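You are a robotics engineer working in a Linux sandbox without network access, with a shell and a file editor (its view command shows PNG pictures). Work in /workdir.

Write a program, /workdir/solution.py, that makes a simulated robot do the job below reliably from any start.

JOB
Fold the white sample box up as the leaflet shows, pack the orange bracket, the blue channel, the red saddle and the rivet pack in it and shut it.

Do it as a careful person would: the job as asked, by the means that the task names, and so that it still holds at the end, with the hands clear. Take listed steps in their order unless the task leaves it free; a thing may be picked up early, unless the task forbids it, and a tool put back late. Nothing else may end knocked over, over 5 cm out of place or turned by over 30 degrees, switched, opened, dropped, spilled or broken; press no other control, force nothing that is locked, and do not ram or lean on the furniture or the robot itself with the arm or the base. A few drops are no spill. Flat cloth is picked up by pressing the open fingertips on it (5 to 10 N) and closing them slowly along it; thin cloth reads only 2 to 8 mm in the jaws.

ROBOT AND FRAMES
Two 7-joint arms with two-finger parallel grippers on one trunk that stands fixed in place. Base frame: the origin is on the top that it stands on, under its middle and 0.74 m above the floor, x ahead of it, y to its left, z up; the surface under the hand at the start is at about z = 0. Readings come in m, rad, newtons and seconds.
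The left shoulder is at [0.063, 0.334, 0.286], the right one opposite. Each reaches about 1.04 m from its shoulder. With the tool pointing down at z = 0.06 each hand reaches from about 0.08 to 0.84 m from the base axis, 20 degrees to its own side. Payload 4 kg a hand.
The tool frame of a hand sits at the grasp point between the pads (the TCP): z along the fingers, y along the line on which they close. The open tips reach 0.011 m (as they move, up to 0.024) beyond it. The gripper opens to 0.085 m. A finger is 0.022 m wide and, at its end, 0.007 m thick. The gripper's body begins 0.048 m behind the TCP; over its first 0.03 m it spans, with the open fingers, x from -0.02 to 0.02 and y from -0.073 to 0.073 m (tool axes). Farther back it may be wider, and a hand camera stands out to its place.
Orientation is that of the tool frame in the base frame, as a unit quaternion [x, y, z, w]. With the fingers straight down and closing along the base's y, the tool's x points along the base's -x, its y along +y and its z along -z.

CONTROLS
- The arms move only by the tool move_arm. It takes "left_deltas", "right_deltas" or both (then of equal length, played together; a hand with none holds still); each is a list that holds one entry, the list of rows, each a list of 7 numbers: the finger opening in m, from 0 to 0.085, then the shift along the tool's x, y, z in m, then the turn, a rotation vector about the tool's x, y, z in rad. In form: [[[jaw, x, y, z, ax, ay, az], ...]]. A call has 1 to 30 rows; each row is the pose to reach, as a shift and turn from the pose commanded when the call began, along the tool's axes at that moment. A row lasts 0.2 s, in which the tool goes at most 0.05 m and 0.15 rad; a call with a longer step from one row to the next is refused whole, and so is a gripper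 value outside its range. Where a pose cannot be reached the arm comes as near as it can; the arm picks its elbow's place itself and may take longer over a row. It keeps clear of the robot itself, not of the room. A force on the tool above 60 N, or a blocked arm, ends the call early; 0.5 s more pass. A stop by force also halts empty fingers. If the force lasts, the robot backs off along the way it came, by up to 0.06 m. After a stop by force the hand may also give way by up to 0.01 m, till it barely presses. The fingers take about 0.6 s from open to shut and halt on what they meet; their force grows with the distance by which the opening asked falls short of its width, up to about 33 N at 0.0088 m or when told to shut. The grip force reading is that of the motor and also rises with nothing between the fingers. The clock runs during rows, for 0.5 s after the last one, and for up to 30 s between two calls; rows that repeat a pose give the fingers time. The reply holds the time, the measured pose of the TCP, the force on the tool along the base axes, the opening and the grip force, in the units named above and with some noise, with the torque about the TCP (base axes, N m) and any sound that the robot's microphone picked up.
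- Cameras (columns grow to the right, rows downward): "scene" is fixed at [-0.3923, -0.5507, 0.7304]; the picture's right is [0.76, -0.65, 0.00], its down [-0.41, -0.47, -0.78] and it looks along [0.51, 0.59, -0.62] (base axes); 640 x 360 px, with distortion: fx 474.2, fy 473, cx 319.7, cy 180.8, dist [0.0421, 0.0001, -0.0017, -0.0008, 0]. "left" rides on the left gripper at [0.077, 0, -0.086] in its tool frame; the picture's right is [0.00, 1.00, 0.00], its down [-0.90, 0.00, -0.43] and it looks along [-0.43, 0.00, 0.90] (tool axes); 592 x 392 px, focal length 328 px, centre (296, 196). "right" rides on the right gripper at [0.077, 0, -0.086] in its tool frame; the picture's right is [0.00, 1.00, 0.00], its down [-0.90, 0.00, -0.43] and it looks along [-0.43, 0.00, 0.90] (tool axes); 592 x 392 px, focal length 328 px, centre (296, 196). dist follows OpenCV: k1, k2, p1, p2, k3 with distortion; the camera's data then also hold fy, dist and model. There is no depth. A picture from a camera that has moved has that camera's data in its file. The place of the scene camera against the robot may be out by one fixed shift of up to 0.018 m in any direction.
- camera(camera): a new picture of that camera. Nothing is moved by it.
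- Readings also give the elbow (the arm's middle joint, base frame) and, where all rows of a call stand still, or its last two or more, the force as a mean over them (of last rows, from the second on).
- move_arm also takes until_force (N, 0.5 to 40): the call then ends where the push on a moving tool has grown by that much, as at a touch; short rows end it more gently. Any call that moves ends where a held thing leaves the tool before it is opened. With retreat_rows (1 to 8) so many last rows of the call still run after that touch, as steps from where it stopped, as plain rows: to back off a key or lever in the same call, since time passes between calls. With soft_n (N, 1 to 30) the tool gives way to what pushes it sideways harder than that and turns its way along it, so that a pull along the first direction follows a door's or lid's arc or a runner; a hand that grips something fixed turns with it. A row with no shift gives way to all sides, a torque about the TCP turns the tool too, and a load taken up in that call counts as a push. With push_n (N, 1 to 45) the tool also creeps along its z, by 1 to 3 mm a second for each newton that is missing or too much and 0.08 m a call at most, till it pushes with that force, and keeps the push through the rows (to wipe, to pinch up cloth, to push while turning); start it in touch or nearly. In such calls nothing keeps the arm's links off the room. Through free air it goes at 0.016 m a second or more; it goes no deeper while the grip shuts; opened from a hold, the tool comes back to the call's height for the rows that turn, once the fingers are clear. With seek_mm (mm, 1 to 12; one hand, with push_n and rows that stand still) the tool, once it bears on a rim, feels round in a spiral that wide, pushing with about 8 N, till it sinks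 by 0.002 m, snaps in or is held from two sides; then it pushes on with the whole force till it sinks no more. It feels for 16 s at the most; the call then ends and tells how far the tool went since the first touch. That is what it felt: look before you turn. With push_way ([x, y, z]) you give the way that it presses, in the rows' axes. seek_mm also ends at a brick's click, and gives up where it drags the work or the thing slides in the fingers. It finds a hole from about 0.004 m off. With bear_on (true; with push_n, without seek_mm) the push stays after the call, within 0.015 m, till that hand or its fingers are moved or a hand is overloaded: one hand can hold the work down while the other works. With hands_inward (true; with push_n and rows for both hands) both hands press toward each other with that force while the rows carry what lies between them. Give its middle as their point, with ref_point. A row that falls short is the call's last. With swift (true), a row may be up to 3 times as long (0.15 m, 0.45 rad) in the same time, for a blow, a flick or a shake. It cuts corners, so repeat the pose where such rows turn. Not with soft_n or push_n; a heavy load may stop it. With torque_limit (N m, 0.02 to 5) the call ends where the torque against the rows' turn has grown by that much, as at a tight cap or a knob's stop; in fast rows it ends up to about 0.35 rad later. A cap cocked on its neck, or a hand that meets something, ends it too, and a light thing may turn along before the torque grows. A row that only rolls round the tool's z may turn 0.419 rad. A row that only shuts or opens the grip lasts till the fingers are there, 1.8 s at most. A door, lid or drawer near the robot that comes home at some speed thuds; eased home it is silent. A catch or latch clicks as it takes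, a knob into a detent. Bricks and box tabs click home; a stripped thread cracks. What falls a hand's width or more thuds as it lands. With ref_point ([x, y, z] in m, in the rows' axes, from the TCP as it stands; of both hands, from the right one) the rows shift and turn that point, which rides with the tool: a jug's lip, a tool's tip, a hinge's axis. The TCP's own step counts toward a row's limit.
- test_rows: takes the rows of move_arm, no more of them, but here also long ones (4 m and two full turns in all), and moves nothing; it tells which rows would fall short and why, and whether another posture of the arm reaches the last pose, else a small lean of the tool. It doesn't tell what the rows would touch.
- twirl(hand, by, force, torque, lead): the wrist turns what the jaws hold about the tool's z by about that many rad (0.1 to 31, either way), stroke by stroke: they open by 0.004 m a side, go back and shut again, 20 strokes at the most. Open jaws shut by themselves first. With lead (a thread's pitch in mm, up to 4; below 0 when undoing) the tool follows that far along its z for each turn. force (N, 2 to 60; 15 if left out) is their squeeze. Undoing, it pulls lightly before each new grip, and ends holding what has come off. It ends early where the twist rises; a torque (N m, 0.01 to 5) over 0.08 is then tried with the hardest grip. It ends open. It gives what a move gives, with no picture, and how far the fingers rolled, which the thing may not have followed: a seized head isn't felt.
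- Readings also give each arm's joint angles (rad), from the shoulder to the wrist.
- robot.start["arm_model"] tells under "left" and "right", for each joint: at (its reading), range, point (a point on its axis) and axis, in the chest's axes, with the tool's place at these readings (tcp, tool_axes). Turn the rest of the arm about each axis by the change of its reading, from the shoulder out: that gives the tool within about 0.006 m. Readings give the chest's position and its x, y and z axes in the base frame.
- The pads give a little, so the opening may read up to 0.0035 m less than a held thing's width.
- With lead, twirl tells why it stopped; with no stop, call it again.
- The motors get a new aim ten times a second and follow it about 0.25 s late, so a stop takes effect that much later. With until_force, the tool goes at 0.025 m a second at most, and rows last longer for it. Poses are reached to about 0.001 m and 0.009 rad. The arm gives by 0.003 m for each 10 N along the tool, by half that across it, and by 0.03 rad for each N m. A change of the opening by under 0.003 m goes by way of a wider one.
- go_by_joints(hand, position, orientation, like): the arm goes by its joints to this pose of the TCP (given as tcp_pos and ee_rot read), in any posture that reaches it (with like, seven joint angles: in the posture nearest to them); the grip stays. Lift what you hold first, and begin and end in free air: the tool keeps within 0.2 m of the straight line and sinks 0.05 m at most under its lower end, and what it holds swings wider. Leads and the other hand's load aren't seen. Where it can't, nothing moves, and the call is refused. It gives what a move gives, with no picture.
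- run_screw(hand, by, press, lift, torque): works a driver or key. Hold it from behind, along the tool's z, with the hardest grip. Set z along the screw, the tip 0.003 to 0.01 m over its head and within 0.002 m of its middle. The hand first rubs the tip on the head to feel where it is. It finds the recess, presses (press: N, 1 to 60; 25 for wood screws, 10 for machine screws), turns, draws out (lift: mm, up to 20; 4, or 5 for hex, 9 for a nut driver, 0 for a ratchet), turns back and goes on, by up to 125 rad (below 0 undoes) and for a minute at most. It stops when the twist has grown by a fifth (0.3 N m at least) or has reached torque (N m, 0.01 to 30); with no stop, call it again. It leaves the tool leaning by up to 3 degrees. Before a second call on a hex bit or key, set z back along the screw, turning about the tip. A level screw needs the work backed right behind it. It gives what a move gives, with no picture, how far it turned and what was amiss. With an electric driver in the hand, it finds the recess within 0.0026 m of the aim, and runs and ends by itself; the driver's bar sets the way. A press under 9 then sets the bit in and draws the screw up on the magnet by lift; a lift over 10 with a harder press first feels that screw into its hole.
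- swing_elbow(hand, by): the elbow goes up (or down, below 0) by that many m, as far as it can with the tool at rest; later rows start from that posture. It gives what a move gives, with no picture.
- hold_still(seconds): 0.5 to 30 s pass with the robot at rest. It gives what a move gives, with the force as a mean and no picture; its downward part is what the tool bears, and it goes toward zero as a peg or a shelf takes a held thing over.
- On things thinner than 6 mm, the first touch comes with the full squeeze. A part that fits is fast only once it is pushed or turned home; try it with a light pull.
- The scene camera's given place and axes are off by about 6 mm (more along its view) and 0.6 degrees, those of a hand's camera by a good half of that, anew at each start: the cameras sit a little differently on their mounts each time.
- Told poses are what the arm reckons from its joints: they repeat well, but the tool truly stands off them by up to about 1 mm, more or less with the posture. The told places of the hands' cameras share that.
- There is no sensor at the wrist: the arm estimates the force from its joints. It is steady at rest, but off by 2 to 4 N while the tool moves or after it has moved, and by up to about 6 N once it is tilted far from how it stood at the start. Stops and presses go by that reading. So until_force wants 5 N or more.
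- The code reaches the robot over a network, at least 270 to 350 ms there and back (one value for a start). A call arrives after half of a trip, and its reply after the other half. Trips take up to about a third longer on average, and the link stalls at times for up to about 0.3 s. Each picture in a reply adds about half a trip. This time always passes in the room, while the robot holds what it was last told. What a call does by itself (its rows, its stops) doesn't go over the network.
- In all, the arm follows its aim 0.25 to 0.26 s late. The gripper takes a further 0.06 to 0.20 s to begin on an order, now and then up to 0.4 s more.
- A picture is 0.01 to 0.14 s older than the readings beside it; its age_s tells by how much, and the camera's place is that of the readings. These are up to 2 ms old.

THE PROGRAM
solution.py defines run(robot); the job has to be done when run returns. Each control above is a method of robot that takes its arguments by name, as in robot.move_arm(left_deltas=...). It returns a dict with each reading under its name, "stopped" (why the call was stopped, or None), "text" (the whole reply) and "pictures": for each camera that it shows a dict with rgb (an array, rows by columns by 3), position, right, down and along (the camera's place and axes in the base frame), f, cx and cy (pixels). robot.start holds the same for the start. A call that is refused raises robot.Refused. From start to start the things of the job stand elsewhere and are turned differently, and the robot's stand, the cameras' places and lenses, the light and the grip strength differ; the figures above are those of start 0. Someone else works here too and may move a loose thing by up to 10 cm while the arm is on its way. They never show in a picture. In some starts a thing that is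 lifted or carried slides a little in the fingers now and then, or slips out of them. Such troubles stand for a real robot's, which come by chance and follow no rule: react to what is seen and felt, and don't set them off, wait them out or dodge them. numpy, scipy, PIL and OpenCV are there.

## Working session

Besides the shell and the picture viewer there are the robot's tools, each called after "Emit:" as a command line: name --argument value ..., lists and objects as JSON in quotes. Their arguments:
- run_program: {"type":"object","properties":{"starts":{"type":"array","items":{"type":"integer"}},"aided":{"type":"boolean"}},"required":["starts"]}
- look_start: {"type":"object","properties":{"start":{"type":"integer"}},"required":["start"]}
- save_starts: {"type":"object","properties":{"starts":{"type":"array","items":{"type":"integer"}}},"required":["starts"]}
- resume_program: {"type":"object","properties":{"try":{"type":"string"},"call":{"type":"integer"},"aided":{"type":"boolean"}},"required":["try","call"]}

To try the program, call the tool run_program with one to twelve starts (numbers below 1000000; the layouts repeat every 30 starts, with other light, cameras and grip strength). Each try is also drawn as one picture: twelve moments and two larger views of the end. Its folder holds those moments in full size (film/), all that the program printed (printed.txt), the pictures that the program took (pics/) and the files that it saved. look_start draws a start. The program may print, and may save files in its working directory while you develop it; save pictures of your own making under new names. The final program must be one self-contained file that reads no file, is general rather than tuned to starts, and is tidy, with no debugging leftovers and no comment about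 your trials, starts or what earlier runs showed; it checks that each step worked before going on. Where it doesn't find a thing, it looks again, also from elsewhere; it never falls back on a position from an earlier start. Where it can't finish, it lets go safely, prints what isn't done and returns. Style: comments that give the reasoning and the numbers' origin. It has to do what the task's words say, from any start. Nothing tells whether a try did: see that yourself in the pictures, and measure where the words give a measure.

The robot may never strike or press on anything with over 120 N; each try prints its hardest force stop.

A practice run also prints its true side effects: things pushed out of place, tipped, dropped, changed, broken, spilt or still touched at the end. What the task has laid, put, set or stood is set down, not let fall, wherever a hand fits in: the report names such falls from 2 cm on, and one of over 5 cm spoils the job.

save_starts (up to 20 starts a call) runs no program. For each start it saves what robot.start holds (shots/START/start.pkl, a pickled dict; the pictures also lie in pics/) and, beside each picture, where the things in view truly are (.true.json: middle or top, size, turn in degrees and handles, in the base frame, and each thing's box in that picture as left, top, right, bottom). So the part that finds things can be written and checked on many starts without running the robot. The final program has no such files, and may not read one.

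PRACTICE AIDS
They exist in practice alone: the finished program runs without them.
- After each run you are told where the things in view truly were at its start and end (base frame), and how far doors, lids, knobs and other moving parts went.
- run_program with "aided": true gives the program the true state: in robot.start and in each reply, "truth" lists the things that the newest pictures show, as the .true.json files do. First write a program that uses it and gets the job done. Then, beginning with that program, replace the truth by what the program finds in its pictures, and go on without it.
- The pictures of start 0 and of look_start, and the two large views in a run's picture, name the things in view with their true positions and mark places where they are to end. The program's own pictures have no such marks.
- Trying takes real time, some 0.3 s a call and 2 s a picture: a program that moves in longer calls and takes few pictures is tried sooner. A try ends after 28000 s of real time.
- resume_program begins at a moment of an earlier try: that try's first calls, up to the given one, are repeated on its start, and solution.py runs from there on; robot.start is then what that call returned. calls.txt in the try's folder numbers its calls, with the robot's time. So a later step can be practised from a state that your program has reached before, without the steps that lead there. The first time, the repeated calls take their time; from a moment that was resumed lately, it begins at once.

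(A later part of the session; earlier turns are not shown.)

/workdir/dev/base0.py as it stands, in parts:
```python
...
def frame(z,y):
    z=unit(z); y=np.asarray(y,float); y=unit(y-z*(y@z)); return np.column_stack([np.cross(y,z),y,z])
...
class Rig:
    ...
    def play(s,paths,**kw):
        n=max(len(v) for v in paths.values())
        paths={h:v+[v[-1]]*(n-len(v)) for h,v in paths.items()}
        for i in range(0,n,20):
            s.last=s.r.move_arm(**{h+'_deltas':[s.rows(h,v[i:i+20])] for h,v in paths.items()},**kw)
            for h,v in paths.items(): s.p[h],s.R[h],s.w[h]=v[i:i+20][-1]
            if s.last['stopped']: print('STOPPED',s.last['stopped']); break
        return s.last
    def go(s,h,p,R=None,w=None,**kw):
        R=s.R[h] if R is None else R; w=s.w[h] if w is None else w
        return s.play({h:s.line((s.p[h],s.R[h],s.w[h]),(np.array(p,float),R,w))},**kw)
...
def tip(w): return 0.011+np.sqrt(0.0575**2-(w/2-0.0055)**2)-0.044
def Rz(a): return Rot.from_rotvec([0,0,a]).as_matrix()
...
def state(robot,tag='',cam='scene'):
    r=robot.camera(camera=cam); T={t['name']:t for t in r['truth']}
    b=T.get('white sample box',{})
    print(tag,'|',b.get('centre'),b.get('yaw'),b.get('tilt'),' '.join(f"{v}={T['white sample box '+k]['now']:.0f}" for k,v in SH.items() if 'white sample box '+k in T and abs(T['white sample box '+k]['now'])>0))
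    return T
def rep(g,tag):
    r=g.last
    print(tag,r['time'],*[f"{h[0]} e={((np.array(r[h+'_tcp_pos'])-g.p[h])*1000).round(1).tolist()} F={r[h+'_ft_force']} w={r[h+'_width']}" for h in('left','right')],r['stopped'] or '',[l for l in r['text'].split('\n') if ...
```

Emit:
run_program --starts '[3]' --aided true

```text
start 3: the program ran to its end; ended at 124 s after 66 calls; force stops 0; side effects: pk box is still touched; picture: runs/004_start3/film.png
truly, at the start (base frame, m): white sample box middle [0.256, -0.02, 0.002], turned 83.0 degrees; orange bracket middle [0.185, -0.377, 0.014], turned -85.0 degrees; white sample box inside top [0.254, -0.02, 0.003], turned 83.0 degrees; blue channel middle [0.055, -0.24, 0.012], turned -4.0 degrees; red saddle middle [0.157, 0.201, 0.012], turned -139.0 degrees; rivet pack middle [0.337, -0.237, 0.012], turned 158.0 degrees; white sample box inner wall middle [0.379, -0.036, 0.002], turned to 0.0 degrees (shut 90.0, open 0.0); white sample box wall top middle [0.357, -0.033, 0.002], turned to -0.0 degrees (shut 90.0, open 0.0); white sample box front wall middle [0.334, -0.03, 0.002], turned to -0.0 degrees (shut 90.0, open 0.0); white sample box right front ear middle [0.35, 0.085, 0.002], turned to 0.0 degrees (shut 90.0, open 0.0); white sample box left front ear middle [0.32, -0.145, 0.002], turned to 0.0 degrees (shut 90.0, open 0.0); white sample box right side middle [0.271, 0.095, 0.002], turned to 0.0 degrees (shut 90.0, open 0.0); white sample box left side middle [0.241, -0.135, 0.002], turned to 0.0 degrees (shut 90.0, open 0.0); white sample box back wall middle [0.178, -0.01, 0.002], turned to -0.0 degrees (shut 90.0, open 0.0); white sample box right back ear middle [0.193,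 0.105, 0.002], turned to 0.0 degrees (shut 90.0, open 0.0); white sample box left back ear middle [0.163, -0.125, 0.002], turned to 0.0 degrees (shut 90.0, open 0.0)
truly, at the end (base frame, m): white sample box middle [0.256, -0.02, 0.002], turned 83.0 degrees; orange bracket middle [0.185, -0.377, 0.014], turned -85.0 degrees; white sample box inside top [0.254, -0.02, 0.003], turned 83.0 degrees; blue channel middle [0.055, -0.24, 0.012], turned -4.0 degrees; red saddle middle [0.157, 0.201, 0.012], turned -139.0 degrees; rivet pack middle [0.337, -0.237, 0.012], turned 158.0 degrees; white sample box left side middle [0.241, -0.135, 0.002], turned to 0.0 degrees (shut 90.0, open 0.0); white sample box right side middle [0.271, 0.095, 0.002], turned to 0.0 degrees (shut 90.0, open 0.0); white sample box left back ear middle [0.163, -0.125, 0.002], turned to 0.0 degrees (shut 90.0, open 0.0); white sample box left front ear middle [0.32, -0.145, 0.002], turned to -0.0 degrees (shut 90.0, open 0.0); white sample box right back ear middle [0.193, 0.105, 0.002], turned to 0.0 degrees (shut 90.0, open 0.0); white sample box right front ear middle [0.35, 0.085, 0.002], turned to 0.0 degrees (shut 90.0, open 0.0); white sample box back wall middle [0.177, -0.01, 0.002], turned to 0.0 degrees (shut 90.0, open 0.0); white sample box front wall middle [0.334, -0.03, 0.002], turned to 0.0 degrees (shut 90.0, open 0.0); white sample box wall top middle [0.356, -0.033, 0.002], turned to -0.0 degrees (shut 90.0, open 0.0); white sample box inner wall middle [0.379, -0.036, 0.002], turned to -0.0 degrees (shut 90.0, open 0.0)
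truly, parts that move: white sample box inner wall turns from 90 (shut) to 0 (open) degrees: 0 at the start, 0 to 0 on the way, -0 at the end; white sample box wall top turns from 90 (shut) to 0 (open) degrees: -0 at the start, -0 to -0 on the way, -0 at the end; white sample box front wall turns from 90 (shut) to 0 (open) degrees: -0 at the start, -0 to -0 on the way, 0 at the end; white sample box right front ear turns from 90 (shut) to 0 (open) degrees: 0 at the start, 0 to 0 on the way, 0 at the end; white sample box left front ear turns from 90 (shut) to 0 (open) degrees: 0 at the start, 0 to 0 on the way, -0 at the end; white sample box right side turns from 90 (shut) to 0 (open) degrees: 0 at the start, 0 to 0 on the way, 0 at the end; white sample box left side turns from 90 (shut) to 0 (open) degrees: 0 at the start, 0 to 0 on the way, 0 at the end; white sample box back wall turns from 90 (shut) to 0 (open) degrees: -0 at the start, -0 to -0 on the way, 0 at the end
l e=[-0.1, 0.0, 1.9] F=[0.1, 1.1, 4.4] w=0.0 r e=[1.1, 1.5, 2.9] F=[2.2, 0.7, 0.7] w=0.0  
edge 144 29.0 l e=[0.1, 0.0, 1.8] F=[0.2, 1.4, 5.1] w=0.0 r e=[1.3, 2.3, 2.8] F=[0.9, -0.4, 0.7] w=0.0  
edge 142 30.1 l e=[0.1, 0.0, 1.8] F=[0.1, 1.3, 5.1] w=0.0 r e=[1.1, 1.5, 2.9] F=[0.6, 0.2, -0.5] w=0.0  
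edge 141 31.3 l e=[0.1, 0.0, 1.8] F=[0.3, 1.4, 5.0] w=0.0 r e=[1.3, 2.0, 2.9] F=[1.1, 0.1, 0.5] w=0.0  
edge 140 32.5 l e=[0.1, 0.0, 1.8] F=[0.2, 1.3, 5.0] w=0.0 r e=[0.4, 1.6, 2.8] F=[1.5, -0.4, 0.3] w=0.0  
edge 139 33.6 l e=[0.1, 0.0, 1.8] F=[0.2, 1.6, 5.1] w=0.0 r e=[1.0, 1.3, 2.8] F=[1.7, -1.0, -0.1] w=0.0  
edge | [0.256, -0.02, 0.002] 83.0 0 
arc 10 35.3 l e=[0.1, 0.0, 1.8] F=[0.4, 1.4, 5.1] w=0.0 r e=[0.4, 1.6, 2.2] F=[0.4, 0.8, -0.4] w=0.0  
10 | [0.256, -0.02, 0.002] 83.0 0 
arc 20 36.9 l e=[0.1, 0.0, 1.8] F=[0.2, 1.5, 5.2] w=0.0 r e=[0.8, 1.7, 2.6] F=[0.9, 0.9, -1.0] w=0.0  
20 | [0.256, -0.02, 0.002] 83.0 0 
arc 30 38.5 l e=[0.1, 0.0, 1.8] F=[0.5, 1.3, 5.3] w=0.0 r e=[1.3, 2.0, 2.7] F=[0.4, -0.7, -1.3] w=0.0  
30 | [0.256, -0.02, 0.002] 83.0 0 
arc 45 40.4 l e=[0.1, 0.0, 1.8] F=[0.3, 1.4, 5.2] w=0.0 r e=[1.5, 1.8, 2.6] F=[1.5, 1.1, -0.5] w=0.0  
45 | [0.256, -0.02, 0.002] 83.0 0 
arc 60 42.0 l e=[0.1, -0.1, 1.8] F=[0.2, 1.5, 5.3] w=0.0 r e=[1.1, 1.8, 2.2] F=[1.6, -0.4, -1.5] w=0.0  
60 | [0.256, -0.02, 0.002] 83.0 0 
push 115 43.7 l e=[0.1, -0.1, 1.8] F=[0.1, 1.5, 5.4] w=0.0 r e=[1.3, 1.7, 2.1] F=[0.2, -0.2, 1.4] w=0.0  
pushed | [0.256, -0.02, 0.002] 83.0 0 
free | [0.256, -0.02, 0.002] 83.0 0 
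free 5s | [0.256, -0.02, 0.002] 83.0 0 
push 105 53.4 l e=[0.1, -0.1, 1.8] F=[-0.1, 1.2, 4.7] w=0.0 r e=[0.9, 1.6, 2.4] F=[1.2, -0.4, -0.1] w=0.0  
pushed | [0.256, -0.02, 0.002] 83.0 0 
free | [0.256, -0.02, 0.002] 83.0 0 
free 5s | [0.256, -0.02, 0.002] 83.0 0 
push 95 63.5 l e=[0.1, -0.1, 1.8] F=[-0.1, 1.4, 5.3] w=0.0 r e=[1.4, 1.6, 2.7] F=[0.1, 0.1, -0.6] w=0.0  
pushed | [0.256, -0.02, 0.002] 83.0 0 
free | [0.256, -0.02, 0.002] 83.0 0 
free 5s | [0.256, -0.02, 0.002] 83.0 0 
push 85 73.7 l e=[0.1, -0.1, 1.8] F=[-0.1, 1.4, 5.1] w=0.0 r e=[0.9, 1.9, 2.9] F=[1.1, -0.2, 0.2] w=0.0  
pushed | [0.256, -0.02, 0.002] 83.0 0 
free | [0.256, -0.02, 0.002] 83.0 0 
free 5s | [0.256, -0.02, 0.002] 83.0 0 
push 80 83.9 l e=[0.1, -0.1, 1.9] F=[-0.1, 1.3, 5.2] w=0.0 r e=[0.5, 1.9, 2.3] F=[1.5, -0.8, -1.5] w=0.0  
pushed | [0.256, -0.02, 0.002] 83.0 0 
free | [0.256, -0.02, 0.002] 83.0 0 
free 5s | [0.256, -0.02, 0.002] 83.0 0 
free 30s | [0.256, -0.02, 0.002] 83.0 0
```

```bash
cd /workdir; d=$(ls -d runs/* | tail -1); cat $d/printed.txt
```

```text
above 7.2 l e=[0.1, -0.2, 0.6] F=[0.3, 1.0, -1.0] w=0.0 r e=[-0.8, -0.5, 0.5] F=[0.9, -1.2, -0.1] w=0.0  
above 8.3 l e=[-0.2, 0.0, 0.0] F=[-0.1, 0.5, -0.3] w=0.0 r e=[-0.7, -0.5, 0.5] F=[0.5, -0.6, 0.4] w=0.0  
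hold 8 9.4 l e=[-0.2, -0.3, 0.3] F=[-0.4, 1.0, -0.4] w=0.0 r e=[-0.7, -0.5, 0.5] F=[0.9, -0.8, -0.3] w=0.0  
hold 6 10.5 l e=[-0.1, -0.1, 0.3] F=[-0.4, 0.9, 0.2] w=0.0 r e=[-0.7, -0.5, 0.5] F=[0.3, -0.5, 0.1] w=0.0  
hold 5 11.6 l e=[-0.3, -0.1, 0.1] F=[-0.1, 0.6, -0.3] w=0.0 r e=[-0.7, -0.5, 0.5] F=[0.5, -0.9, 0.1] w=0.0  
hold 4 12.7 l e=[0.1, 0.0, 0.4] F=[0.6, 0.5, 0.4] w=0.0 r e=[-0.7, -0.5, 0.5] F=[0.6, -0.4, 0.3] w=0.0  
hold 3 13.8 l e=[-0.1, 0.0, 1.2] F=[0.2, 0.6, 2.2] w=0.0 r e=[-0.7, -0.5, 0.5] F=[0.8, 0.0, -0.4] w=0.0  
hold 2 14.8 l e=[-0.1, 0.0, 1.9] F=[-0.2, 1.0, 4.6] w=0.0 r e=[-0.7, -0.5, 0.5] F=[0.6, 0.1, -0.6] w=0.0  
table 3 20.8 l e=[-0.1, 0.0, 1.9] F=[0.0, 0.6, 4.5] w=0.0 r e=[1.3, 1.7, 0.7] F=[0.3, -0.3, 0.2] w=0.0  
table 1 21.8 l e=[-0.1, 0.0, 1.9] F=[0.2, 0.9, 4.5] w=0.0 r e=[1.3, 1.6, 2.7] F=[0.7, 0.0, -0.6] w=0.0  
table 0 22.9 l e=[-0.1, 0.0, 1.9] F=[0.2, 1.4, 4.6] w=0.0 r e=[1.4, 1.6, 2.7] F=[1.2, -0.2, 0.8] w=0.0  
table -1 24.0 l e=[-0.1, 0.0, 1.9] F=[0.1, 0.7, 4.3] w=0.0 r e=[0.9, 1.5, 2.3] F=[1.3, 0.4, 0.3] w=0.0  
table -2 25.1 l e=[-0.1, 0.0, 1.9] F=[0.0, 1.1, 4.4] w=0.0 r e=[1.2, 1.4, 2.6] F=[1.4, -0.4, 0.6] w=0.0  
table 1 26.2 l e=[-0.1, 0.0, 1.9] F=[0.3, 1.1, 4.5] w=0.0 r e=[1.2, 1.6, 2.5] F=[1.1, -0.7, -1.2] w=0.0  
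0 | [0.256, -0.02, 0.002] 83.0 0 
edge 146 27.9 l e=[-0.1, 0.0, 1.9] F=[0.1, 1.1, 4.4] w=0.0 r e=[1.1, 1.5, 2.9] F=[2.2, 0.7, 0.7] w=0.0  
edge 144 29.0 l e=[0.1, 0.0, 1.8] F=[0.2, 1.4, 5.1] w=0.0 r e=[1.3, 2.3, 2.8] F=[0.9, -0.4, 0.7] w=0.0  
edge 142 30.1 l e=[0.1, 0.0, 1.8] F=[0.1, 1.3, 5.1] w=0.0 r e=[1.1, 1.5, 2.9] F=[0.6, 0.2, -0.5] w=0.0  
edge 141 31.3 l e=[0.1, 0.0, 1.8] F=[0.3, 1.4, 5.0] w=0.0 r e=[1.3, 2.0, 2.9] F=[1.1, 0.1, 0.5] w=0.0  
edge 140 32.5 l e=[0.1, 0.0, 1.8] F=[0.2, 1.3, 5.0] w=0.0 r e=[0.4, 1.6, 2.8] F=[1.5, -0.4, 0.3] w=0.0  
edge 139 33.6 l e=[0.1, 0.0, 1.8] F=[0.2, 1.6, 5.1] w=0.0 r e=[1.0, 1.3, 2.8] F=[1.7, -1.0, -0.1] w=0.0  
edge | [0.256, -0.02, 0.002] 83.0 0 
arc 10 35.3 l e=[0.1, 0.0, 1.8] F=[0.4, 1.4, 5.1] w=0.0 r e=[0.4, 1.6, 2.2] F=[0.4, 0.8, -0.4] w=0.0  
10 | [0.256, -0.02, 0.002] 83.0 0 
arc 20 36.9 l e=[0.1, 0.0, 1.8] F=[0.2, 1.5, 5.2] w=0.0 r e=[0.8, 1.7, 2.6] F=[0.9, 0.9, -1.0] w=0.0  
20 | [0.256, -0.02, 0.002] 83.0 0 
arc 30 38.5 l e=[0.1, 0.0, 1.8] F=[0.5, 1.3, 5.3] w=0.0 r e=[1.3, 2.0, 2.7] F=[0.4, -0.7, -1.3] w=0.0  
30 | [0.256, -0.02, 0.002] 83.0 0 
arc 45 40.4 l e=[0.1, 0.0, 1.8] F=[0.3, 1.4, 5.2] w=0.0 r e=[1.5, 1.8, 2.6] F=[1.5, 1.1, -0.5] w=0.0  
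45 | [0.256, -0.02, 0.002] 83.0 0 
arc 60 42.0 l e=[0.1, -0.1, 1.8] F=[0.2, 1.5, 5.3] w=0.0 r e=[1.1, 1.8, 2.2] F=[1.6, -0.4, -1.5] w=0.0  
60 | [0.256, -0.02, 0.002] 83.0 0 
push 115 43.7 l e=[0.1, -0.1, 1.8] F=[0.1, 1.5, 5.4] w=0.0 r e=[1.3, 1.7, 2.1] F=[0.2, -0.2, 1.4] w=0.0  
pushed | [0.256, -0.02, 0.002] 83.0 0 
free | [0.256, -0.02, 0.002] 83.0 0 
free 5s | [0.256, -0.02, 0.002] 83.0 0 
push 105 53.4 l e=[0.1, -0.1, 1.8] F=[-0.1, 1.2, 4.7] w=0.0 r e=[0.9, 1.6, 2.4] F=[1.2, -0.4, -0.1] w=0.0  
pushed | [0.256, -0.02, 0.002] 83.0 0 
free | [0.256, -0.02, 0.002] 83.0 0 
free 5s | [0.256, -0.02, 0.002] 83.0 0 
push 95 63.5 l e=[0.1, -0.1, 1.8] F=[-0.1, 1.4, 5.3] w=0.0 r e=[1.4, 1.6, 2.7] F=[0.1, 0.1, -0.6] w=0.0  
pushed | [0.256, -0.02, 0.002] 83.0 0 
free | [0.256, -0.02, 0.002] 83.0 0 
free 5s | [0.256, -0.02, 0.002] 83.0 0 
push 85 73.7 l e=[0.1, -0.1, 1.8] F=[-0.1, 1.4, 5.1] w=0.0 r e=[0.9, 1.9, 2.9] F=[1.1, -0.2, 0.2] w=0.0  
pushed | [0.256, -0.02, 0.002] 83.0 0 
free | [0.256, -0.02, 0.002] 83.0 0 
free 5s | [0.256, -0.02, 0.002] 83.0 0 
push 80 83.9 l e=[0.1, -0.1, 1.9] F=[-0.1, 1.3, 5.2] w=0.0 r e=[0.5, 1.9, 2.3] F=[1.5, -0.8, -1.5] w=0.0  
pushed | [0.256, -0.02, 0.002] 83.0 0 
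free | [0.256, -0.02, 0.002] 83.0 0 
free 5s | [0.256, -0.02, 0.002] 83.0 0 
free 30s | [0.256, -0.02, 0.002] 83.0 0 
```

View /workdir/runs/004_start3/film.png

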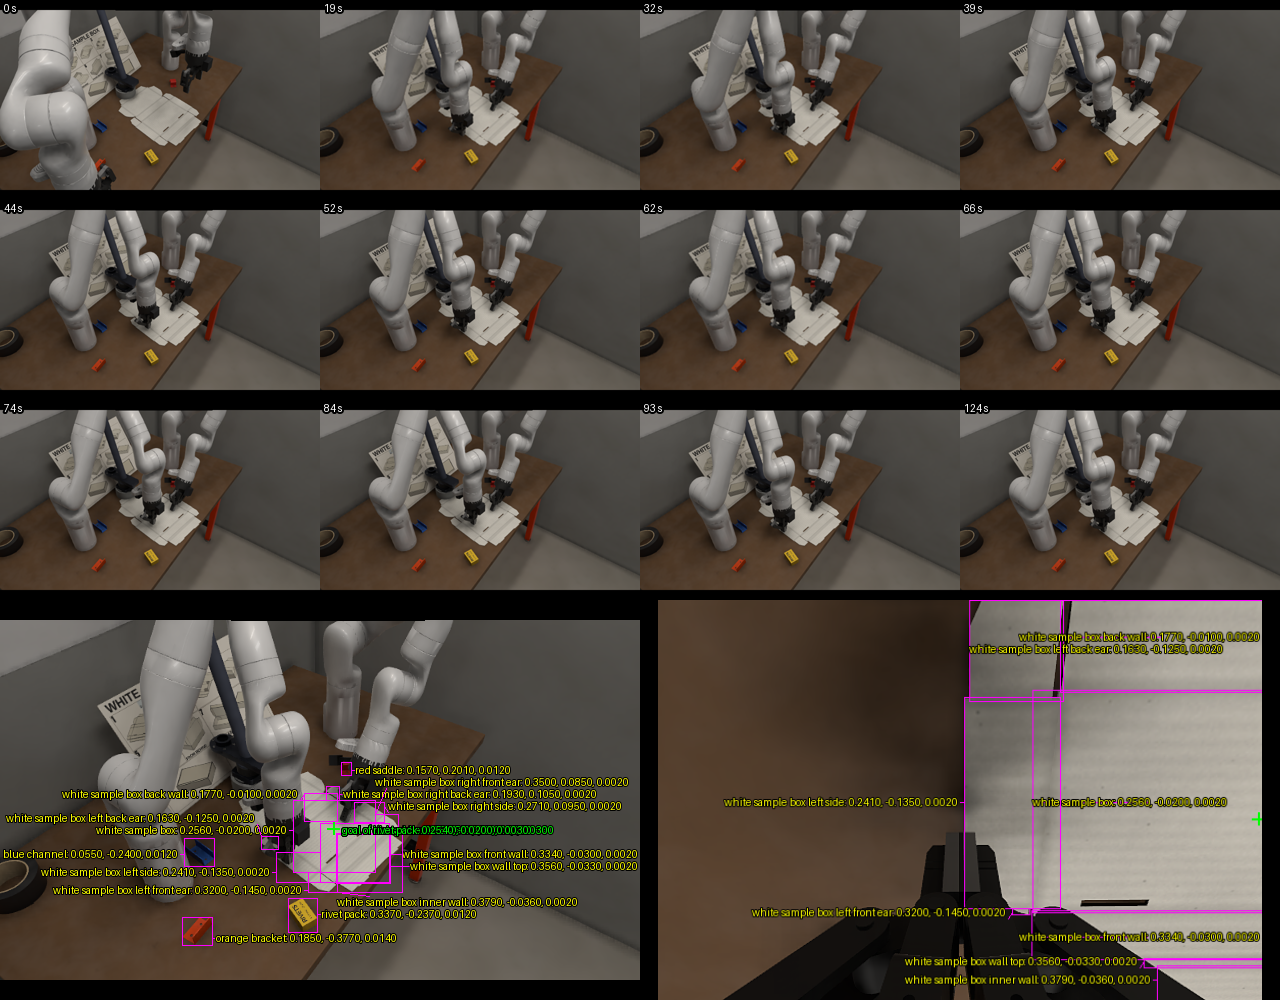

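```bash
cd /workdir && cat dev/base0.py > solution.py; cat >> solution.py <<'E'
def run(robot):
    g=Rig(robot)
    o=np.array([0.2557,-0.0199,0]); B=Rz(np.radians(172.5))
    def P(t,R,w=0): 
        R=B@R; return (o+B@(np.array(t)/1000)-R[:,2]*tip(w),R,w)
    D=frame([0,0,-1],[0,-1,0])
    H=frame([0,np.sin(.5),-np.cos(.5)],[0,-1,0])
    def more(): print('    ',[l for l in g.last['text'].split('\n') if not l.startswith(('left_','right_','chest','time')) or 'right_j' in l])
    g.go('right',*P([0,150,100],D)); rep(g,''); more()
    g.go('left',*P([0,-50,30],H))
    g.go('right',*P([0,150,10],D)); rep(g,''); more()
    for z in (3,1,0,-1,-2,1):
        g.go('right',*P([0,150,z],D)); rep(g,f'table {z}'); more()
    import os; print(os.getcwd(), os.listdir('.'))
E
cat runs/004_start3/calls.txt | sed -n 8,14p
```

```text
8 13.8 s move_arm
9 14.8 s move_arm
10 19.4 s move_arm
11 20.8 s move_arm
12 21.8 s move_arm
13 22.9 s move_arm
14 24.0 s move_arm
```

Emit:
run_program --starts '[3]'

```text
start 3: the program ran to its end; ended at 19 s after 9 calls; force stops 0; side effects: none; picture: runs/005_start3/film.png
truly, at the start (base frame, m): white sample box middle [0.256, -0.02, 0.002], turned 83.0 degrees; orange bracket middle [0.185, -0.377, 0.014], turned -85.0 degrees; white sample box inside top [0.254, -0.02, 0.003], turned 83.0 degrees; blue channel middle [0.055, -0.24, 0.012], turned -4.0 degrees; red saddle middle [0.157, 0.201, 0.012], turned -139.0 degrees; rivet pack middle [0.337, -0.237, 0.012], turned 158.0 degrees; white sample box inner wall middle [0.379, -0.036, 0.002], turned to 0.0 degrees (shut 90.0, open 0.0); white sample box wall top middle [0.357, -0.033, 0.002], turned to -0.0 degrees (shut 90.0, open 0.0); white sample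 box front wall middle [0.334, -0.03, 0.002], turned to -0.0 degrees (shut 90.0, open 0.0); white sample box right front ear middle [0.35, 0.085, 0.002], turned to 0.0 degrees (shut 90.0, open 0.0); white sample box left front ear middle [0.32, -0.145, 0.002], turned to 0.0 degrees (shut 90.0, open 0.0); white sample box right side middle [0.271, 0.095, 0.002], turned to 0.0 degrees (shut 90.0, open 0.0); white sample box left side middle [0.241, -0.135, 0.002], turned to 0.0 degrees (shut 90.0, open 0.0); white sample box back wall middle [0.178, -0.01, 0.002], turned to -0.0 degrees (shut 90.0, open 0.0); white sample box right back ear middle [0.193, 0.105, 0.002], turned to 0.0 degrees (shut 90.0, open 0.0); white sample box left back ear middle [0.163, -0.125, 0.002], turned to 0.0 degrees (shut 90.0, open 0.0)
truly, at the end (base frame, m): white sample box middle [0.256, -0.02, 0.002], turned 83.0 degrees; orange bracket middle [0.185, -0.377, 0.014], turned -85.0 degrees; white sample box inside top [0.254, -0.02, 0.003], turned 83.0 degrees; blue channel middle [0.055, -0.24, 0.012], turned -4.0 degrees; red saddle middle [0.157, 0.201, 0.012], turned -139.0 degrees; rivet pack middle [0.337, -0.237, 0.012], turned 158.0 degrees; white sample box left side middle [0.241, -0.135, 0.002], turned to 0.0 degrees (shut 90.0, open 0.0); white sample box right side middle [0.271, 0.095, 0.002], turned to 0.0 degrees (shut 90.0, open 0.0); white sample box left back ear middle [0.163, -0.125, 0.002], turned to 0.0 degrees (shut 90.0, open 0.0); white sample box left front ear middle [0.32, -0.145, 0.002], turned to 0.0 degrees (shut 90.0, open 0.0); white sample box right back ear middle [0.193, 0.105, 0.002], turned to 0.0 degrees (shut 90.0, open 0.0); white sample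 box right front ear middle [0.35, 0.085, 0.002], turned to 0.0 degrees (shut 90.0, open 0.0); white sample box front wall middle [0.334, -0.03, 0.002], turned to -0.0 degrees (shut 90.0, open 0.0); white sample box back wall middle [0.178, -0.01, 0.002], turned to -0.0 degrees (shut 90.0, open 0.0); white sample box wall top middle [0.357, -0.033, 0.002], turned to -0.0 degrees (shut 90.0, open 0.0); white sample box inner wall middle [0.379, -0.036, 0.002], turned to 0.0 degrees (shut 90.0, open 0.0)
truly, parts that move: white sample box inner wall turns from 90 (shut) to 0 (open) degrees: 0 at the start, 0 to 0 on the way, 0 at the end; white sample box wall top turns from 90 (shut) to 0 (open) degrees: -0 at the start, -0 to -0 on the way, -0 at the end; white sample box front wall turns from 90 (shut) to 0 (open) degrees: -0 at the start, -0 to -0 on the way, -0 at the end; white sample box right front ear turns from 90 (shut) to 0 (open) degrees: 0 at the start, 0 to 0 on the way, 0 at the end; white sample box left front ear turns from 90 (shut) to 0 (open) degrees: 0 at the start, 0 to 0 on the way, 0 at the end; white sample box right side turns from 90 (shut) to 0 (open) degrees: 0 at the start, 0 to 0 on the way, 0 at the end; white sample box left side turns from 90 (shut) to 0 (open) degrees: 0 at the start, 0 to 0 on the way, 0 at the end; white sample box back wall turns from 90 (shut) to 0 (open) degrees: -0 at the start, -0 to -0 on the way, -0 at the end
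 4.8 l e=[0.0, 0.0, -0.1] F=[0.1, 0.4, -0.2] w=0.0852 r e=[-1.1, -0.2, 0.3] F=[1.7, -0.4, 0.2] w=0.0  
     ['right_joint angles: [1.799, 0.986, 1.923, 2.442, -0.934, 1.328, -2.599]', "right joints allow a turn about the tool's z of: [0.873, -6.283]"]
 11.8 l e=[0.4, -0.5, 0.2] F=[0.5, 0.9, -0.5] w=0.0 r e=[0.4, 0.6, 0.4] F=[1.2, 0.5, -0.7] w=0.0  
     ['right_joint angles: [1.012, 0.51, 0.36, 2.527, -0.902, 0.216, -3.082]', "right joints allow a turn about the tool's z of: [0.0, -6.283]"]
table 3 13.2 l e=[0.3, -0.5, 0.2] F=[0.6, 1.1, -0.7] w=0.0 r e=[1.4, 1.5, 0.3] F=[0.5, 0.4, -1.0] w=0.0  
     ['right_joint angles: [0.942, 0.531, 0.274, 2.529, -0.96, 0.169, -3.023]', "right joints allow a turn about the tool's z of: [0.0, 0.0]"]
table 1 14.3 l e=[0.3, -0.5, 0.2] F=[0.7, 1.0, -0.5] w=0.0 r e=[1.4, 1.6, 2.4] F=[0.8, 1.4, -1.3] w=0.0  
     ['right_joint angles: [0.942, 0.531, 0.274, 2.529, -0.96, 0.169, -3.023]', 'right hand out of reach, approached as far as the arm can: row 1 (row 1: joint 4, 7 at its end (1 is at the shoulder); short by 0.003 m and 0.0 rad)', "right joints allow a turn about the tool's z of: [0.175, -6.283]"]
table 0 15.6 l e=[0.3, -0.5, 0.2] F=[0.3, 0.8, -0.7] w=0.0 r e=[1.2, 1.4, 2.1] F=[-0.3, 0.8, 0.0] w=0.0  
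     ['right_joint angles: [0.934, 0.534, 0.262, 2.531, -0.967, 0.162, -3.016]', "right joints allow a turn about the tool's z of: [0.175, -6.283]"]
table -1 16.7 l e=[0.3, -0.5, 0.2] F=[0.5, 0.9, -0.7] w=0.0 r e=[1.4, 1.3, 2.3] F=[-0.4, 0.0, -0.6] w=0.0  
     ['right_joint angles: [0.925, 0.538, 0.25, 2.531, -0.974, 0.155, -3.011]', "right joints allow a turn about the tool's z of: [0.0, -6.283]"]
table -2 17.7 l e=[0.3, -0.5, 0.2] F=[0.3, 1.1, -1.0] w=0.0 r e=[2.2, 2.4, 2.4] F=[0.4, -0.8, -0.2] w=0.0  
     ['right_joint angles: [0.92, 0.541, 0.244, 2.527, -0.977, 0.152, -3.007]', "right joints allow a turn about the tool's z of: [0.0, -6.283]"]
table 1 18.8 l e=[0.3, -0.5, 0.2] F=[0.5, 1.1, -1.1] w=0.0 r e=[0.9, 1.3, 2.3] F=[0.8, 0.3, -1.2] w=0.0  
     ['right_joint angles: [0.941, 0.531, 0.272, 2.531, -0.963, 0.169, -3.019]', "right joints allow a turn about the tool's z of: [0.175, -6.283]"]
/workdir/runs/005_start3 ['.link', 'solution.py', 'printed.txt', 'pics']
```

```bash
cd /workdir; d=$(ls -d runs/* | tail -1); head -c 1000 $d/printed.txt
```

```text
 4.8 l e=[0.0, 0.0, -0.1] F=[0.1, 0.4, -0.2] w=0.0852 r e=[-1.1, -0.2, 0.3] F=[1.7, -0.4, 0.2] w=0.0  
     ['right_joint angles: [1.799, 0.986, 1.923, 2.442, -0.934, 1.328, -2.599]', "right joints allow a turn about the tool's z of: [0.873, -6.283]"]
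 11.8 l e=[0.4, -0.5, 0.2] F=[0.5, 0.9, -0.5] w=0.0 r e=[0.4, 0.6, 0.4] F=[1.2, 0.5, -0.7] w=0.0  
     ['right_joint angles: [1.012, 0.51, 0.36, 2.527, -0.902, 0.216, -3.082]', "right joints allow a turn about the tool's z of: [0.0, -6.283]"]
table 3 13.2 l e=[0.3, -0.5, 0.2] F=[0.6, 1.1, -0.7] w=0.0 r e=[1.4, 1.5, 0.3] F=[0.5, 0.4, -1.0] w=0.0  
     ['right_joint angles: [0.942, 0.531, 0.274, 2.529, -0.96, 0.169, -3.023]', "right joints allow a turn about the tool's z of: [0.0, 0.0]"]
table 1 14.3 l e=[0.3, -0.5, 0.2] F=[0.7, 1.0, -0.5] w=0.0 r e=[1.4, 1.6, 2.4] F=[0.8, 1.4, -1.3] w=0.0  
     ['right_joint angles: [0.942, 0.531, 0.274, 2.529, -0.96, 0.169, -3.023]', 'right hand out of reach, approached as far as the arm can: row 1 (ro
```

```bash
cd /workdir && cat >> dev/base0.py <<'E'
_log=open('log.txt','w')
def print(*a):
    _log.write(' '.join(str(x) for x in a)+'\n'); _log.flush()
def rep(g,tag,hands=('left','right')):
    r=g.last
    print(tag,r['time'],*[f"{h[0]} e={((np.array(r[h+'_tcp_pos'])-g.p[h])*1000).round(1).tolist()} F={r[h+'_ft_force']} w={r[h+'_width']}" for h in hands],r['stopped'] or '',[l for l in r['text'].split('\n') if not l.startswith(('left_','right_','chest','time')) and 'joints allow' not in l] or '')
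E
cat dev/base0.py > solution.py; cat >> solution.py <<'E'
def run(robot):
    g=Rig(robot)
    o=np.array([0.2557,-0.0199,0]); B=Rz(np.radians(172.5))
    def P(t,R,w=0): 
        R=B@R; return (o+B@(np.array(t)/1000)-R[:,2]*tip(w),R,w)
    D=frame([0,0,-1],[0,-1,0])
    H=frame([0.3,-0.3,-1],[0,-1,0])
    h='left'; L=[h]
    g.go(h,*P([0,-150,100],D))
    g.go('right',*P([0,30,100],H))
    g.go('right',*P([0,30,12],H))
    g.go('right',*P([0,30,2],H)); rep(g,f'hold')
    g.go(h,*P([0,-150,10],D))
    for z in (2,1,0,-1,-2,1):
        g.go(h,*P([0,-150,z],D)); rep(g,f'table {z}',L)
    for v in (144,142,141,140,139):
        g.go(h,*P([0,-v,0.3],D)); rep(g,f'edge {v}',L)
    state(robot,'edge')
    for a in (10,20,30,45,60):
        t=np.radians(a)
        g.go(h,*P([0,-(96.5+7+35.5*np.cos(t)),0.3+35.5*np.sin(t)],D)); rep(g,f'arc {a}',L)
        state(robot,a,h)
    for v,z in ((115,25),(105,25),(95,25),(85,25),(80,20),(75,12)):
        g.go(h,*P([0,-v,25],D))
        g.go(h,*P([0,-v,z],D)); rep(g,f'push {v}',L)
        state(robot,'pushed',h)
        g.go(h,*P([0,-v,25],D))
        g.go(h,*P([0,-145,25],D))
        state(robot,'free',h)
        robot.hold_still(seconds=5)
        state(robot,'free 5s',h)
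    robot.hold_still(seconds=30)
    state(robot,'free 30s',h)
E
cat > dev/last.sh <<'E'
#!/bin/bash
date; d=$(ls -d /workdir/runs/* | tail -1); echo $d; cat $d/log.txt
E
chmod +x dev/last.sh
```

```text
(no output)
```

Emit:
run_program --starts '[3]' --aided true

```text
start 3: the program ran to its end; ended at 136 s after 77 calls; force stops 0; side effects: pk box is still touched; picture: runs/006_start3/film.png
truly, at the start (base frame, m): white sample box middle [0.256, -0.02, 0.002], turned 83.0 degrees; orange bracket middle [0.185, -0.377, 0.014], turned -85.0 degrees; white sample box inside top [0.254, -0.02, 0.003], turned 83.0 degrees; blue channel middle [0.055, -0.24, 0.012], turned -4.0 degrees; red saddle middle [0.157, 0.201, 0.012], turned -139.0 degrees; rivet pack middle [0.337, -0.237, 0.012], turned 158.0 degrees; white sample box inner wall middle [0.379, -0.036, 0.002], turned to 0.0 degrees (shut 90.0, open 0.0); white sample box wall top middle [0.357, -0.033, 0.002], turned to -0.0 degrees (shut 90.0, open 0.0); white sample box front wall middle [0.334, -0.03, 0.002], turned to -0.0 degrees (shut 90.0, open 0.0); white sample box right front ear middle [0.35, 0.085, 0.002], turned to 0.0 degrees (shut 90.0, open 0.0); white sample box left front ear middle [0.32, -0.145, 0.002], turned to 0.0 degrees (shut 90.0, open 0.0); white sample box right side middle [0.271, 0.095, 0.002], turned to 0.0 degrees (shut 90.0, open 0.0); white sample box left side middle [0.241, -0.135, 0.002], turned to 0.0 degrees (shut 90.0, open 0.0); white sample box back wall middle [0.178, -0.01, 0.002], turned to -0.0 degrees (shut 90.0, open 0.0); white sample box right back ear middle [0.193, 0.105, 0.002], turned to 0.0 degrees (shut 90.0, open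 0.0); white sample box left back ear middle [0.163, -0.125, 0.002], turned to 0.0 degrees (shut 90.0, open 0.0)
truly, at the end (base frame, m): white sample box middle [0.256, -0.019, 0.002], turned 83.0 degrees; orange bracket middle [0.185, -0.377, 0.014], turned -85.0 degrees; white sample box inside top [0.254, -0.019, 0.003], turned 83.0 degrees; blue channel middle [0.055, -0.24, 0.012], turned -4.0 degrees; rivet pack middle [0.337, -0.237, 0.012], turned 158.0 degrees; white sample box right side middle [0.271, 0.096, 0.002], turned to 0.0 degrees (shut 90.0, open 0.0); white sample box left side middle [0.241, -0.134, 0.002], turned to 0.0 degrees (shut 90.0, open 0.0); white sample box front wall middle [0.334, -0.029, 0.002], turned to 0.0 degrees (shut 90.0, open 0.0); white sample box right back ear middle [0.194, 0.106, 0.002], turned to 0.1 degrees (shut 90.0, open 0.0); white sample box back wall middle [0.178, -0.009, 0.002], turned to 0.0 degrees (shut 90.0, open 0.0); white sample box right front ear middle [0.35, 0.086, 0.002], turned to 0.0 degrees (shut 90.0, open 0.0); white sample box wall top middle [0.357, -0.032, 0.002], turned to -0.0 degrees (shut 90.0, open 0.0); white sample box left front ear middle [0.321, -0.144, 0.002], turned to 0.0 degrees (shut 90.0, open 0.0); white sample box left back ear middle [0.164, -0.124, 0.002], turned to 0.0 degrees (shut 90.0, open 0.0); white sample box inner wall middle [0.379, -0.035, 0.002], turned to -0.0 degrees (shut 90.0, open 0.0); white sample box lid middle [0.105, 0.0, 0.002], turned to -0.0 degrees (shut 90.0, open 0.0)
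truly, parts that move: white sample box inner wall turns from 90 (shut) to 0 (open) degrees: 0 at the start, 0 to 0 on the way, -0 at the end; white sample box wall top turns from 90 (shut) to 0 (open) degrees: -0 at the start, -0 to -0 on the way, -0 at the end; white sample box front wall turns from 90 (shut) to 0 (open) degrees: -0 at the start, -0 to -0 on the way, 0 at the end; white sample box right front ear turns from 90 (shut) to 0 (open) degrees: 0 at the start, 0 to 0 on the way, 0 at the end; white sample box left front ear turns from 90 (shut) to 0 (open) degrees: 0 at the start, 0 to 0 on the way, 0 at the end; white sample box right side turns from 90 (shut) to 0 (open) degrees: 0 at the start, 0 to 0 on the way, 0 at the end; white sample box left side turns from 90 (shut) to 0 (open) degrees: 0 at the start, 0 to 0 on the way, 0 at the end; white sample box back wall turns from 90 (shut) to 0 (open) degrees: -0 at the start, -0 to -0 on the way, 0 at the end
```

```bash
/workdir/dev/last.sh
```

```text
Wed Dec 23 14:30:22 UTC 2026
/workdir/runs/006_start3
hold 7.9 l e=[-0.2, -0.3, -0.0] F=[-0.9, -0.1, -0.2] w=0.0 r e=[-1.1, -0.5, 3.9] F=[-0.4, -2.8, 10.6] w=0.0  
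table 2 10.3 l e=[-0.3, -0.4, -0.0] F=[-0.5, 0.6, 0.5] w=0.0  
table 1 11.4 l e=[-0.4, -0.1, -0.3] F=[-0.1, 0.4, 0.5] w=0.0  
table 0 12.5 l e=[-0.3, -0.3, -0.1] F=[-0.1, 0.4, 0.1] w=0.0  
table -1 13.6 l e=[0.0, -0.5, 0.7] F=[0.9, 0.4, 2.3] w=0.0  
table -2 14.8 l e=[0.0, -0.5, 1.7] F=[-0.1, 0.7, 7.0] w=0.0  
table 1 15.8 l e=[-0.3, -0.2, -0.6] F=[-0.2, 0.2, -0.3] w=0.0  
edge 144 16.9 l e=[0.1, -0.5, 0.3] F=[-0.3, 0.7, -0.5] w=0.0  
edge 142 18.0 l e=[0.6, -0.5, 0.4] F=[-0.1, 1.2, -0.8] w=0.0  
edge 141 19.1 l e=[-0.2, 0.1, 0.3] F=[0.6, 1.0, -0.4] w=0.0  
edge 140 20.2 l e=[-0.4, 0.7, 0.4] F=[0.5, 2.4, 2.5] w=0.0  
edge 139 21.3 l e=[-0.3, 1.4, 0.9] F=[1.3, 3.3, 4.1] w=0.0  
edge | [0.256, -0.02, 0.002] 83.0 0 
arc 10 23.1 l e=[-0.5, -0.3, -0.5] F=[0.0, 1.0, -0.7] w=0.0  
10 | [0.256, -0.02, 0.002] 83.0 0 RB=0
arc 20 24.8 l e=[0.3, 0.3, -0.1] F=[0.2, 0.7, -0.6] w=0.0  
20 | [0.256, -0.02, 0.002] 83.0 0 RB=0
arc 30 26.5 l e=[0.8, -0.1, 0.5] F=[0.0, 0.5, -0.9] w=0.0  
30 | [0.256, -0.02, 0.002] 83.0 0 RB=0
arc 45 28.2 l e=[-0.3, -0.3, 0.8] F=[0.8, 1.1, -0.2] w=0.0  
45 | [0.256, -0.02, 0.002] 83.0 0 RB=0
arc 60 29.9 l e=[-0.0, -0.3, 0.1] F=[0.4, 0.7, 0.5] w=0.0  
60 | [0.256, -0.02, 0.002] 83.0 0 RB=0
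push 115 32.6 l e=[-0.3, -0.2, 0.2] F=[0.9, 1.2, 0.6] w=0.0  
pushed | [0.256, -0.02, 0.002] 83.0 0 RB=0
free | [0.256, -0.02, 0.002] 83.0 0 RB=0
free 5s | [0.256, -0.02, 0.002] 83.0 0 RB=0
push 105 44.6 l e=[0.1, -0.1, -0.2] F=[-0.3, 0.5, 0.0] w=0.0  
pushed | [0.256, -0.02, 0.002] 83.0 0 RB=0
free | [0.256, -0.02, 0.002] 83.0 0 RB=0
free 5s | [0.256, -0.019, 0.002] 83.0 0 RB=0
push 95 57.0 l e=[0.3, -0.1, 0.2] F=[-0.5, -0.1, -0.7] w=0.0  
pushed | [0.256, -0.019, 0.002] 83.0 0 RB=0
free | [0.256, -0.019, 0.002] 83.0 0 RB=0
free 5s | [0.256, -0.019, 0.002] 83.0 0 RB=0
push 85 69.4 l e=[-0.5, -0.7, 0.6] F=[0.7, 0.0, -0.4] w=0.0  
pushed | [0.256, -0.019, 0.002] 83.0 0 RB=0
free | [0.256, -0.019, 0.002] 83.0 0 RB=0
free 5s | [0.256, -0.019, 0.002] 83.0 0 RB=0
push 80 81.6 l e=[-0.1, -0.6, 0.2] F=[-0.5, 1.1, 0.0] w=0.0  
pushed | [0.256, -0.019, 0.002] 83.0 0 RB=0
free | [0.256, -0.019, 0.002] 83.0 0 RB=0
free 5s | [0.256, -0.019, 0.002] 83.0 0 RB=0
push 75 94.2 l e=[0.0, -0.1, 0.1] F=[1.2, 0.0, -0.3] w=0.0  
pushed | [0.256, -0.019, 0.002] 83.0 0 RB=0
free | [0.256, -0.019, 0.002] 83.0 0 RB=0
free 5s | [0.256, -0.019, 0.002] 83.0 0 RB=0
free 30s | [0.256, -0.019, 0.002] 83.0 0 RB=0
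```

```bash
cd /workdir && cat dev/base0.py > solution.py; cat >> solution.py <<'E'
def run(robot):
    g=Rig(robot)
    o=np.array([0.2557,-0.0199,0]); B=Rz(np.radians(172.5))
    def P(t,R,w=0,off=(0,0)): 
        R=B@R; return (o+B@(np.array(t)/1000)-R@np.array([off[0],off[1],tip(w)]),R,w)
    H=frame([0.3,-0.3,-1],[0,-1,0])
    h='left'; L=[h]
    g.go(h,*P([0,-150,100],frame([0,0,-1],[0,-1,0])))
    g.go('right',*P([0,30,100],H))
    g.go('right',*P([0,30,12],H))
    g.go('right',*P([0,30,1],H)); rep(g,f'hold')
    tests=[]
    for t in (0,10,-10):
        s,c=np.sin(np.radians(t)),np.cos(np.radians(t))
        tests.append((f'x {t}',frame([0,s,-c],[-1,0,0]),0,None))
    s,c=np.sin(np.radians(15)),np.cos(np.radians(15))
    tests=[('back 15',frame([0,s,-c],[0,-1,0]),0,(0,-0.007)),('pad 15',frame([0,s,-c],[0,-1,0]),0.04,(0,0.02))]+tests
    for name,R,w,off in tests:
        if off is None:
            if R[1,0]<0: R=R@Rz(np.pi)
            off=(0.011,0)
        # lowest corner
        low=min((R@np.array([x-off[0],y-off[1],0]))[2] for x in(-.011,.011) for y in(-w/2-.007,w/2+.007))*1000
        z0=-low
        print('==',name,z0)
        g.go(h,*P([0,-145,30],R,w,off))
        g.go(h,*P([0,-140,z0+3],R,w,off))
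        g.go(h,*P([0,-140,z0-0.5],R,w,off)); rep(g,'table',L)
        for v in (134,132):
            g.go(h,*P([0,-v,z0-0.3],R,w,off)); rep(g,f'edge {v}',L)
        state(robot,'edge',h)
        g.play({h:[P([0,-(96.5+35.5*np.cos(t)),z0+35.5*np.sin(t)],R,w,off) for t in np.radians([3,6,9,12,15])]}); rep(g,'arc',L)
        state(robot,'15',h)
        g.go(h,*P([0,-145,15],R,w,off))
        state(robot,'free',h)
E
```

```text
(no output)
```

Emit:
run_program --starts '[3]' --aided true

```text
start 3: the program ran to its end; ended at 63 s after 54 calls; force stops 0; side effects: pk box is still touched; picture: runs/007_start3/film.png
truly, at the start (base frame, m): white sample box middle [0.256, -0.02, 0.002], turned 83.0 degrees; orange bracket middle [0.185, -0.377, 0.014], turned -85.0 degrees; white sample box inside top [0.254, -0.02, 0.003], turned 83.0 degrees; blue channel middle [0.055, -0.24, 0.012], turned -4.0 degrees; red saddle middle [0.157, 0.201, 0.012], turned -139.0 degrees; rivet pack middle [0.337, -0.237, 0.012], turned 158.0 degrees; white sample box inner wall middle [0.379, -0.036, 0.002], turned to 0.0 degrees (shut 90.0, open 0.0); white sample box wall top middle [0.357, -0.033, 0.002], turned to -0.0 degrees (shut 90.0, open 0.0); white sample box front wall middle [0.334, -0.03, 0.002], turned to -0.0 degrees (shut 90.0, open 0.0); white sample box right front ear middle [0.35, 0.085, 0.002], turned to 0.0 degrees (shut 90.0, open 0.0); white sample box left front ear middle [0.32, -0.145, 0.002], turned to 0.0 degrees (shut 90.0, open 0.0); white sample box right side middle [0.271, 0.095, 0.002], turned to 0.0 degrees (shut 90.0, open 0.0); white sample box left side middle [0.241, -0.135, 0.002], turned to 0.0 degrees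 (shut 90.0, open 0.0); white sample box back wall middle [0.178, -0.01, 0.002], turned to -0.0 degrees (shut 90.0, open 0.0); white sample box right back ear middle [0.193, 0.105, 0.002], turned to 0.0 degrees (shut 90.0, open 0.0); white sample box left back ear middle [0.163, -0.125, 0.002], turned to 0.0 degrees (shut 90.0, open 0.0)
truly, at the end (base frame, m): white sample box middle [0.255, -0.02, 0.002], turned 83.0 degrees; orange bracket middle [0.185, -0.377, 0.014], turned -85.0 degrees; white sample box inside top [0.254, -0.02, 0.003], turned 83.0 degrees; blue channel middle [0.055, -0.24, 0.012], turned -4.0 degrees; red saddle middle [0.157, 0.201, 0.012], turned -139.0 degrees; rivet pack middle [0.337, -0.237, 0.012], turned 158.0 degrees; white sample box right side middle [0.27, 0.095, 0.002], turned to 0.0 degrees (shut 90.0, open 0.0); white sample box left side middle [0.241, -0.136, 0.002], turned to 0.0 degrees (shut 90.0, open 0.0); white sample box front wall middle [0.334, -0.03, 0.002], turned to 0.0 degrees (shut 90.0, open 0.0); white sample box right front ear middle [0.349, 0.085, 0.002], turned to 0.0 degrees (shut 90.0, open 0.0); white sample box right back ear middle [0.192, 0.104, 0.002], turned to 0.1 degrees (shut 90.0, open 0.0); white sample box back wall middle [0.177, -0.011, 0.002], turned to 0.0 degrees (shut 90.0, open 0.0); white sample box wall top middle [0.356, -0.033, 0.002], turned to -0.0 degrees (shut 90.0, open 0.0); white sample box left front ear middle [0.32, -0.145, 0.002], turned to 0.0 degrees (shut 90.0, open 0.0); white sample box left back ear middle [0.164, -0.126, 0.002], turned to 0.0 degrees (shut 90.0, open 0.0); white sample box inner wall middle [0.378, -0.035, 0.002], turned to -0.0 degrees (shut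 90.0, open 0.0)
truly, parts that move: white sample box inner wall turns from 90 (shut) to 0 (open) degrees: 0 at the start, 0 to 0 on the way, -0 at the end; white sample box wall top turns from 90 (shut) to 0 (open) degrees: -0 at the start, -0 to -0 on the way, -0 at the end; white sample box front wall turns from 90 (shut) to 0 (open) degrees: -0 at the start, -0 to -0 on the way, 0 at the end; white sample box right front ear turns from 90 (shut) to 0 (open) degrees: 0 at the start, 0 to 0 on the way, 0 at the end; white sample box left front ear turns from 90 (shut) to 0 (open) degrees: 0 at the start, 0 to 0 on the way, 0 at the end; white sample box right side turns from 90 (shut) to 0 (open) degrees: 0 at the start, 0 to 11.4 on the way, 0 at the end; white sample box left side turns from 90 (shut) to 0 (open) degrees: 0 at the start, 0 to 0 on the way, 0 at the end; white sample box back wall turns from 90 (shut) to 0 (open) degrees: -0 at the start, -0 to -0 on the way, 0 at the end
```

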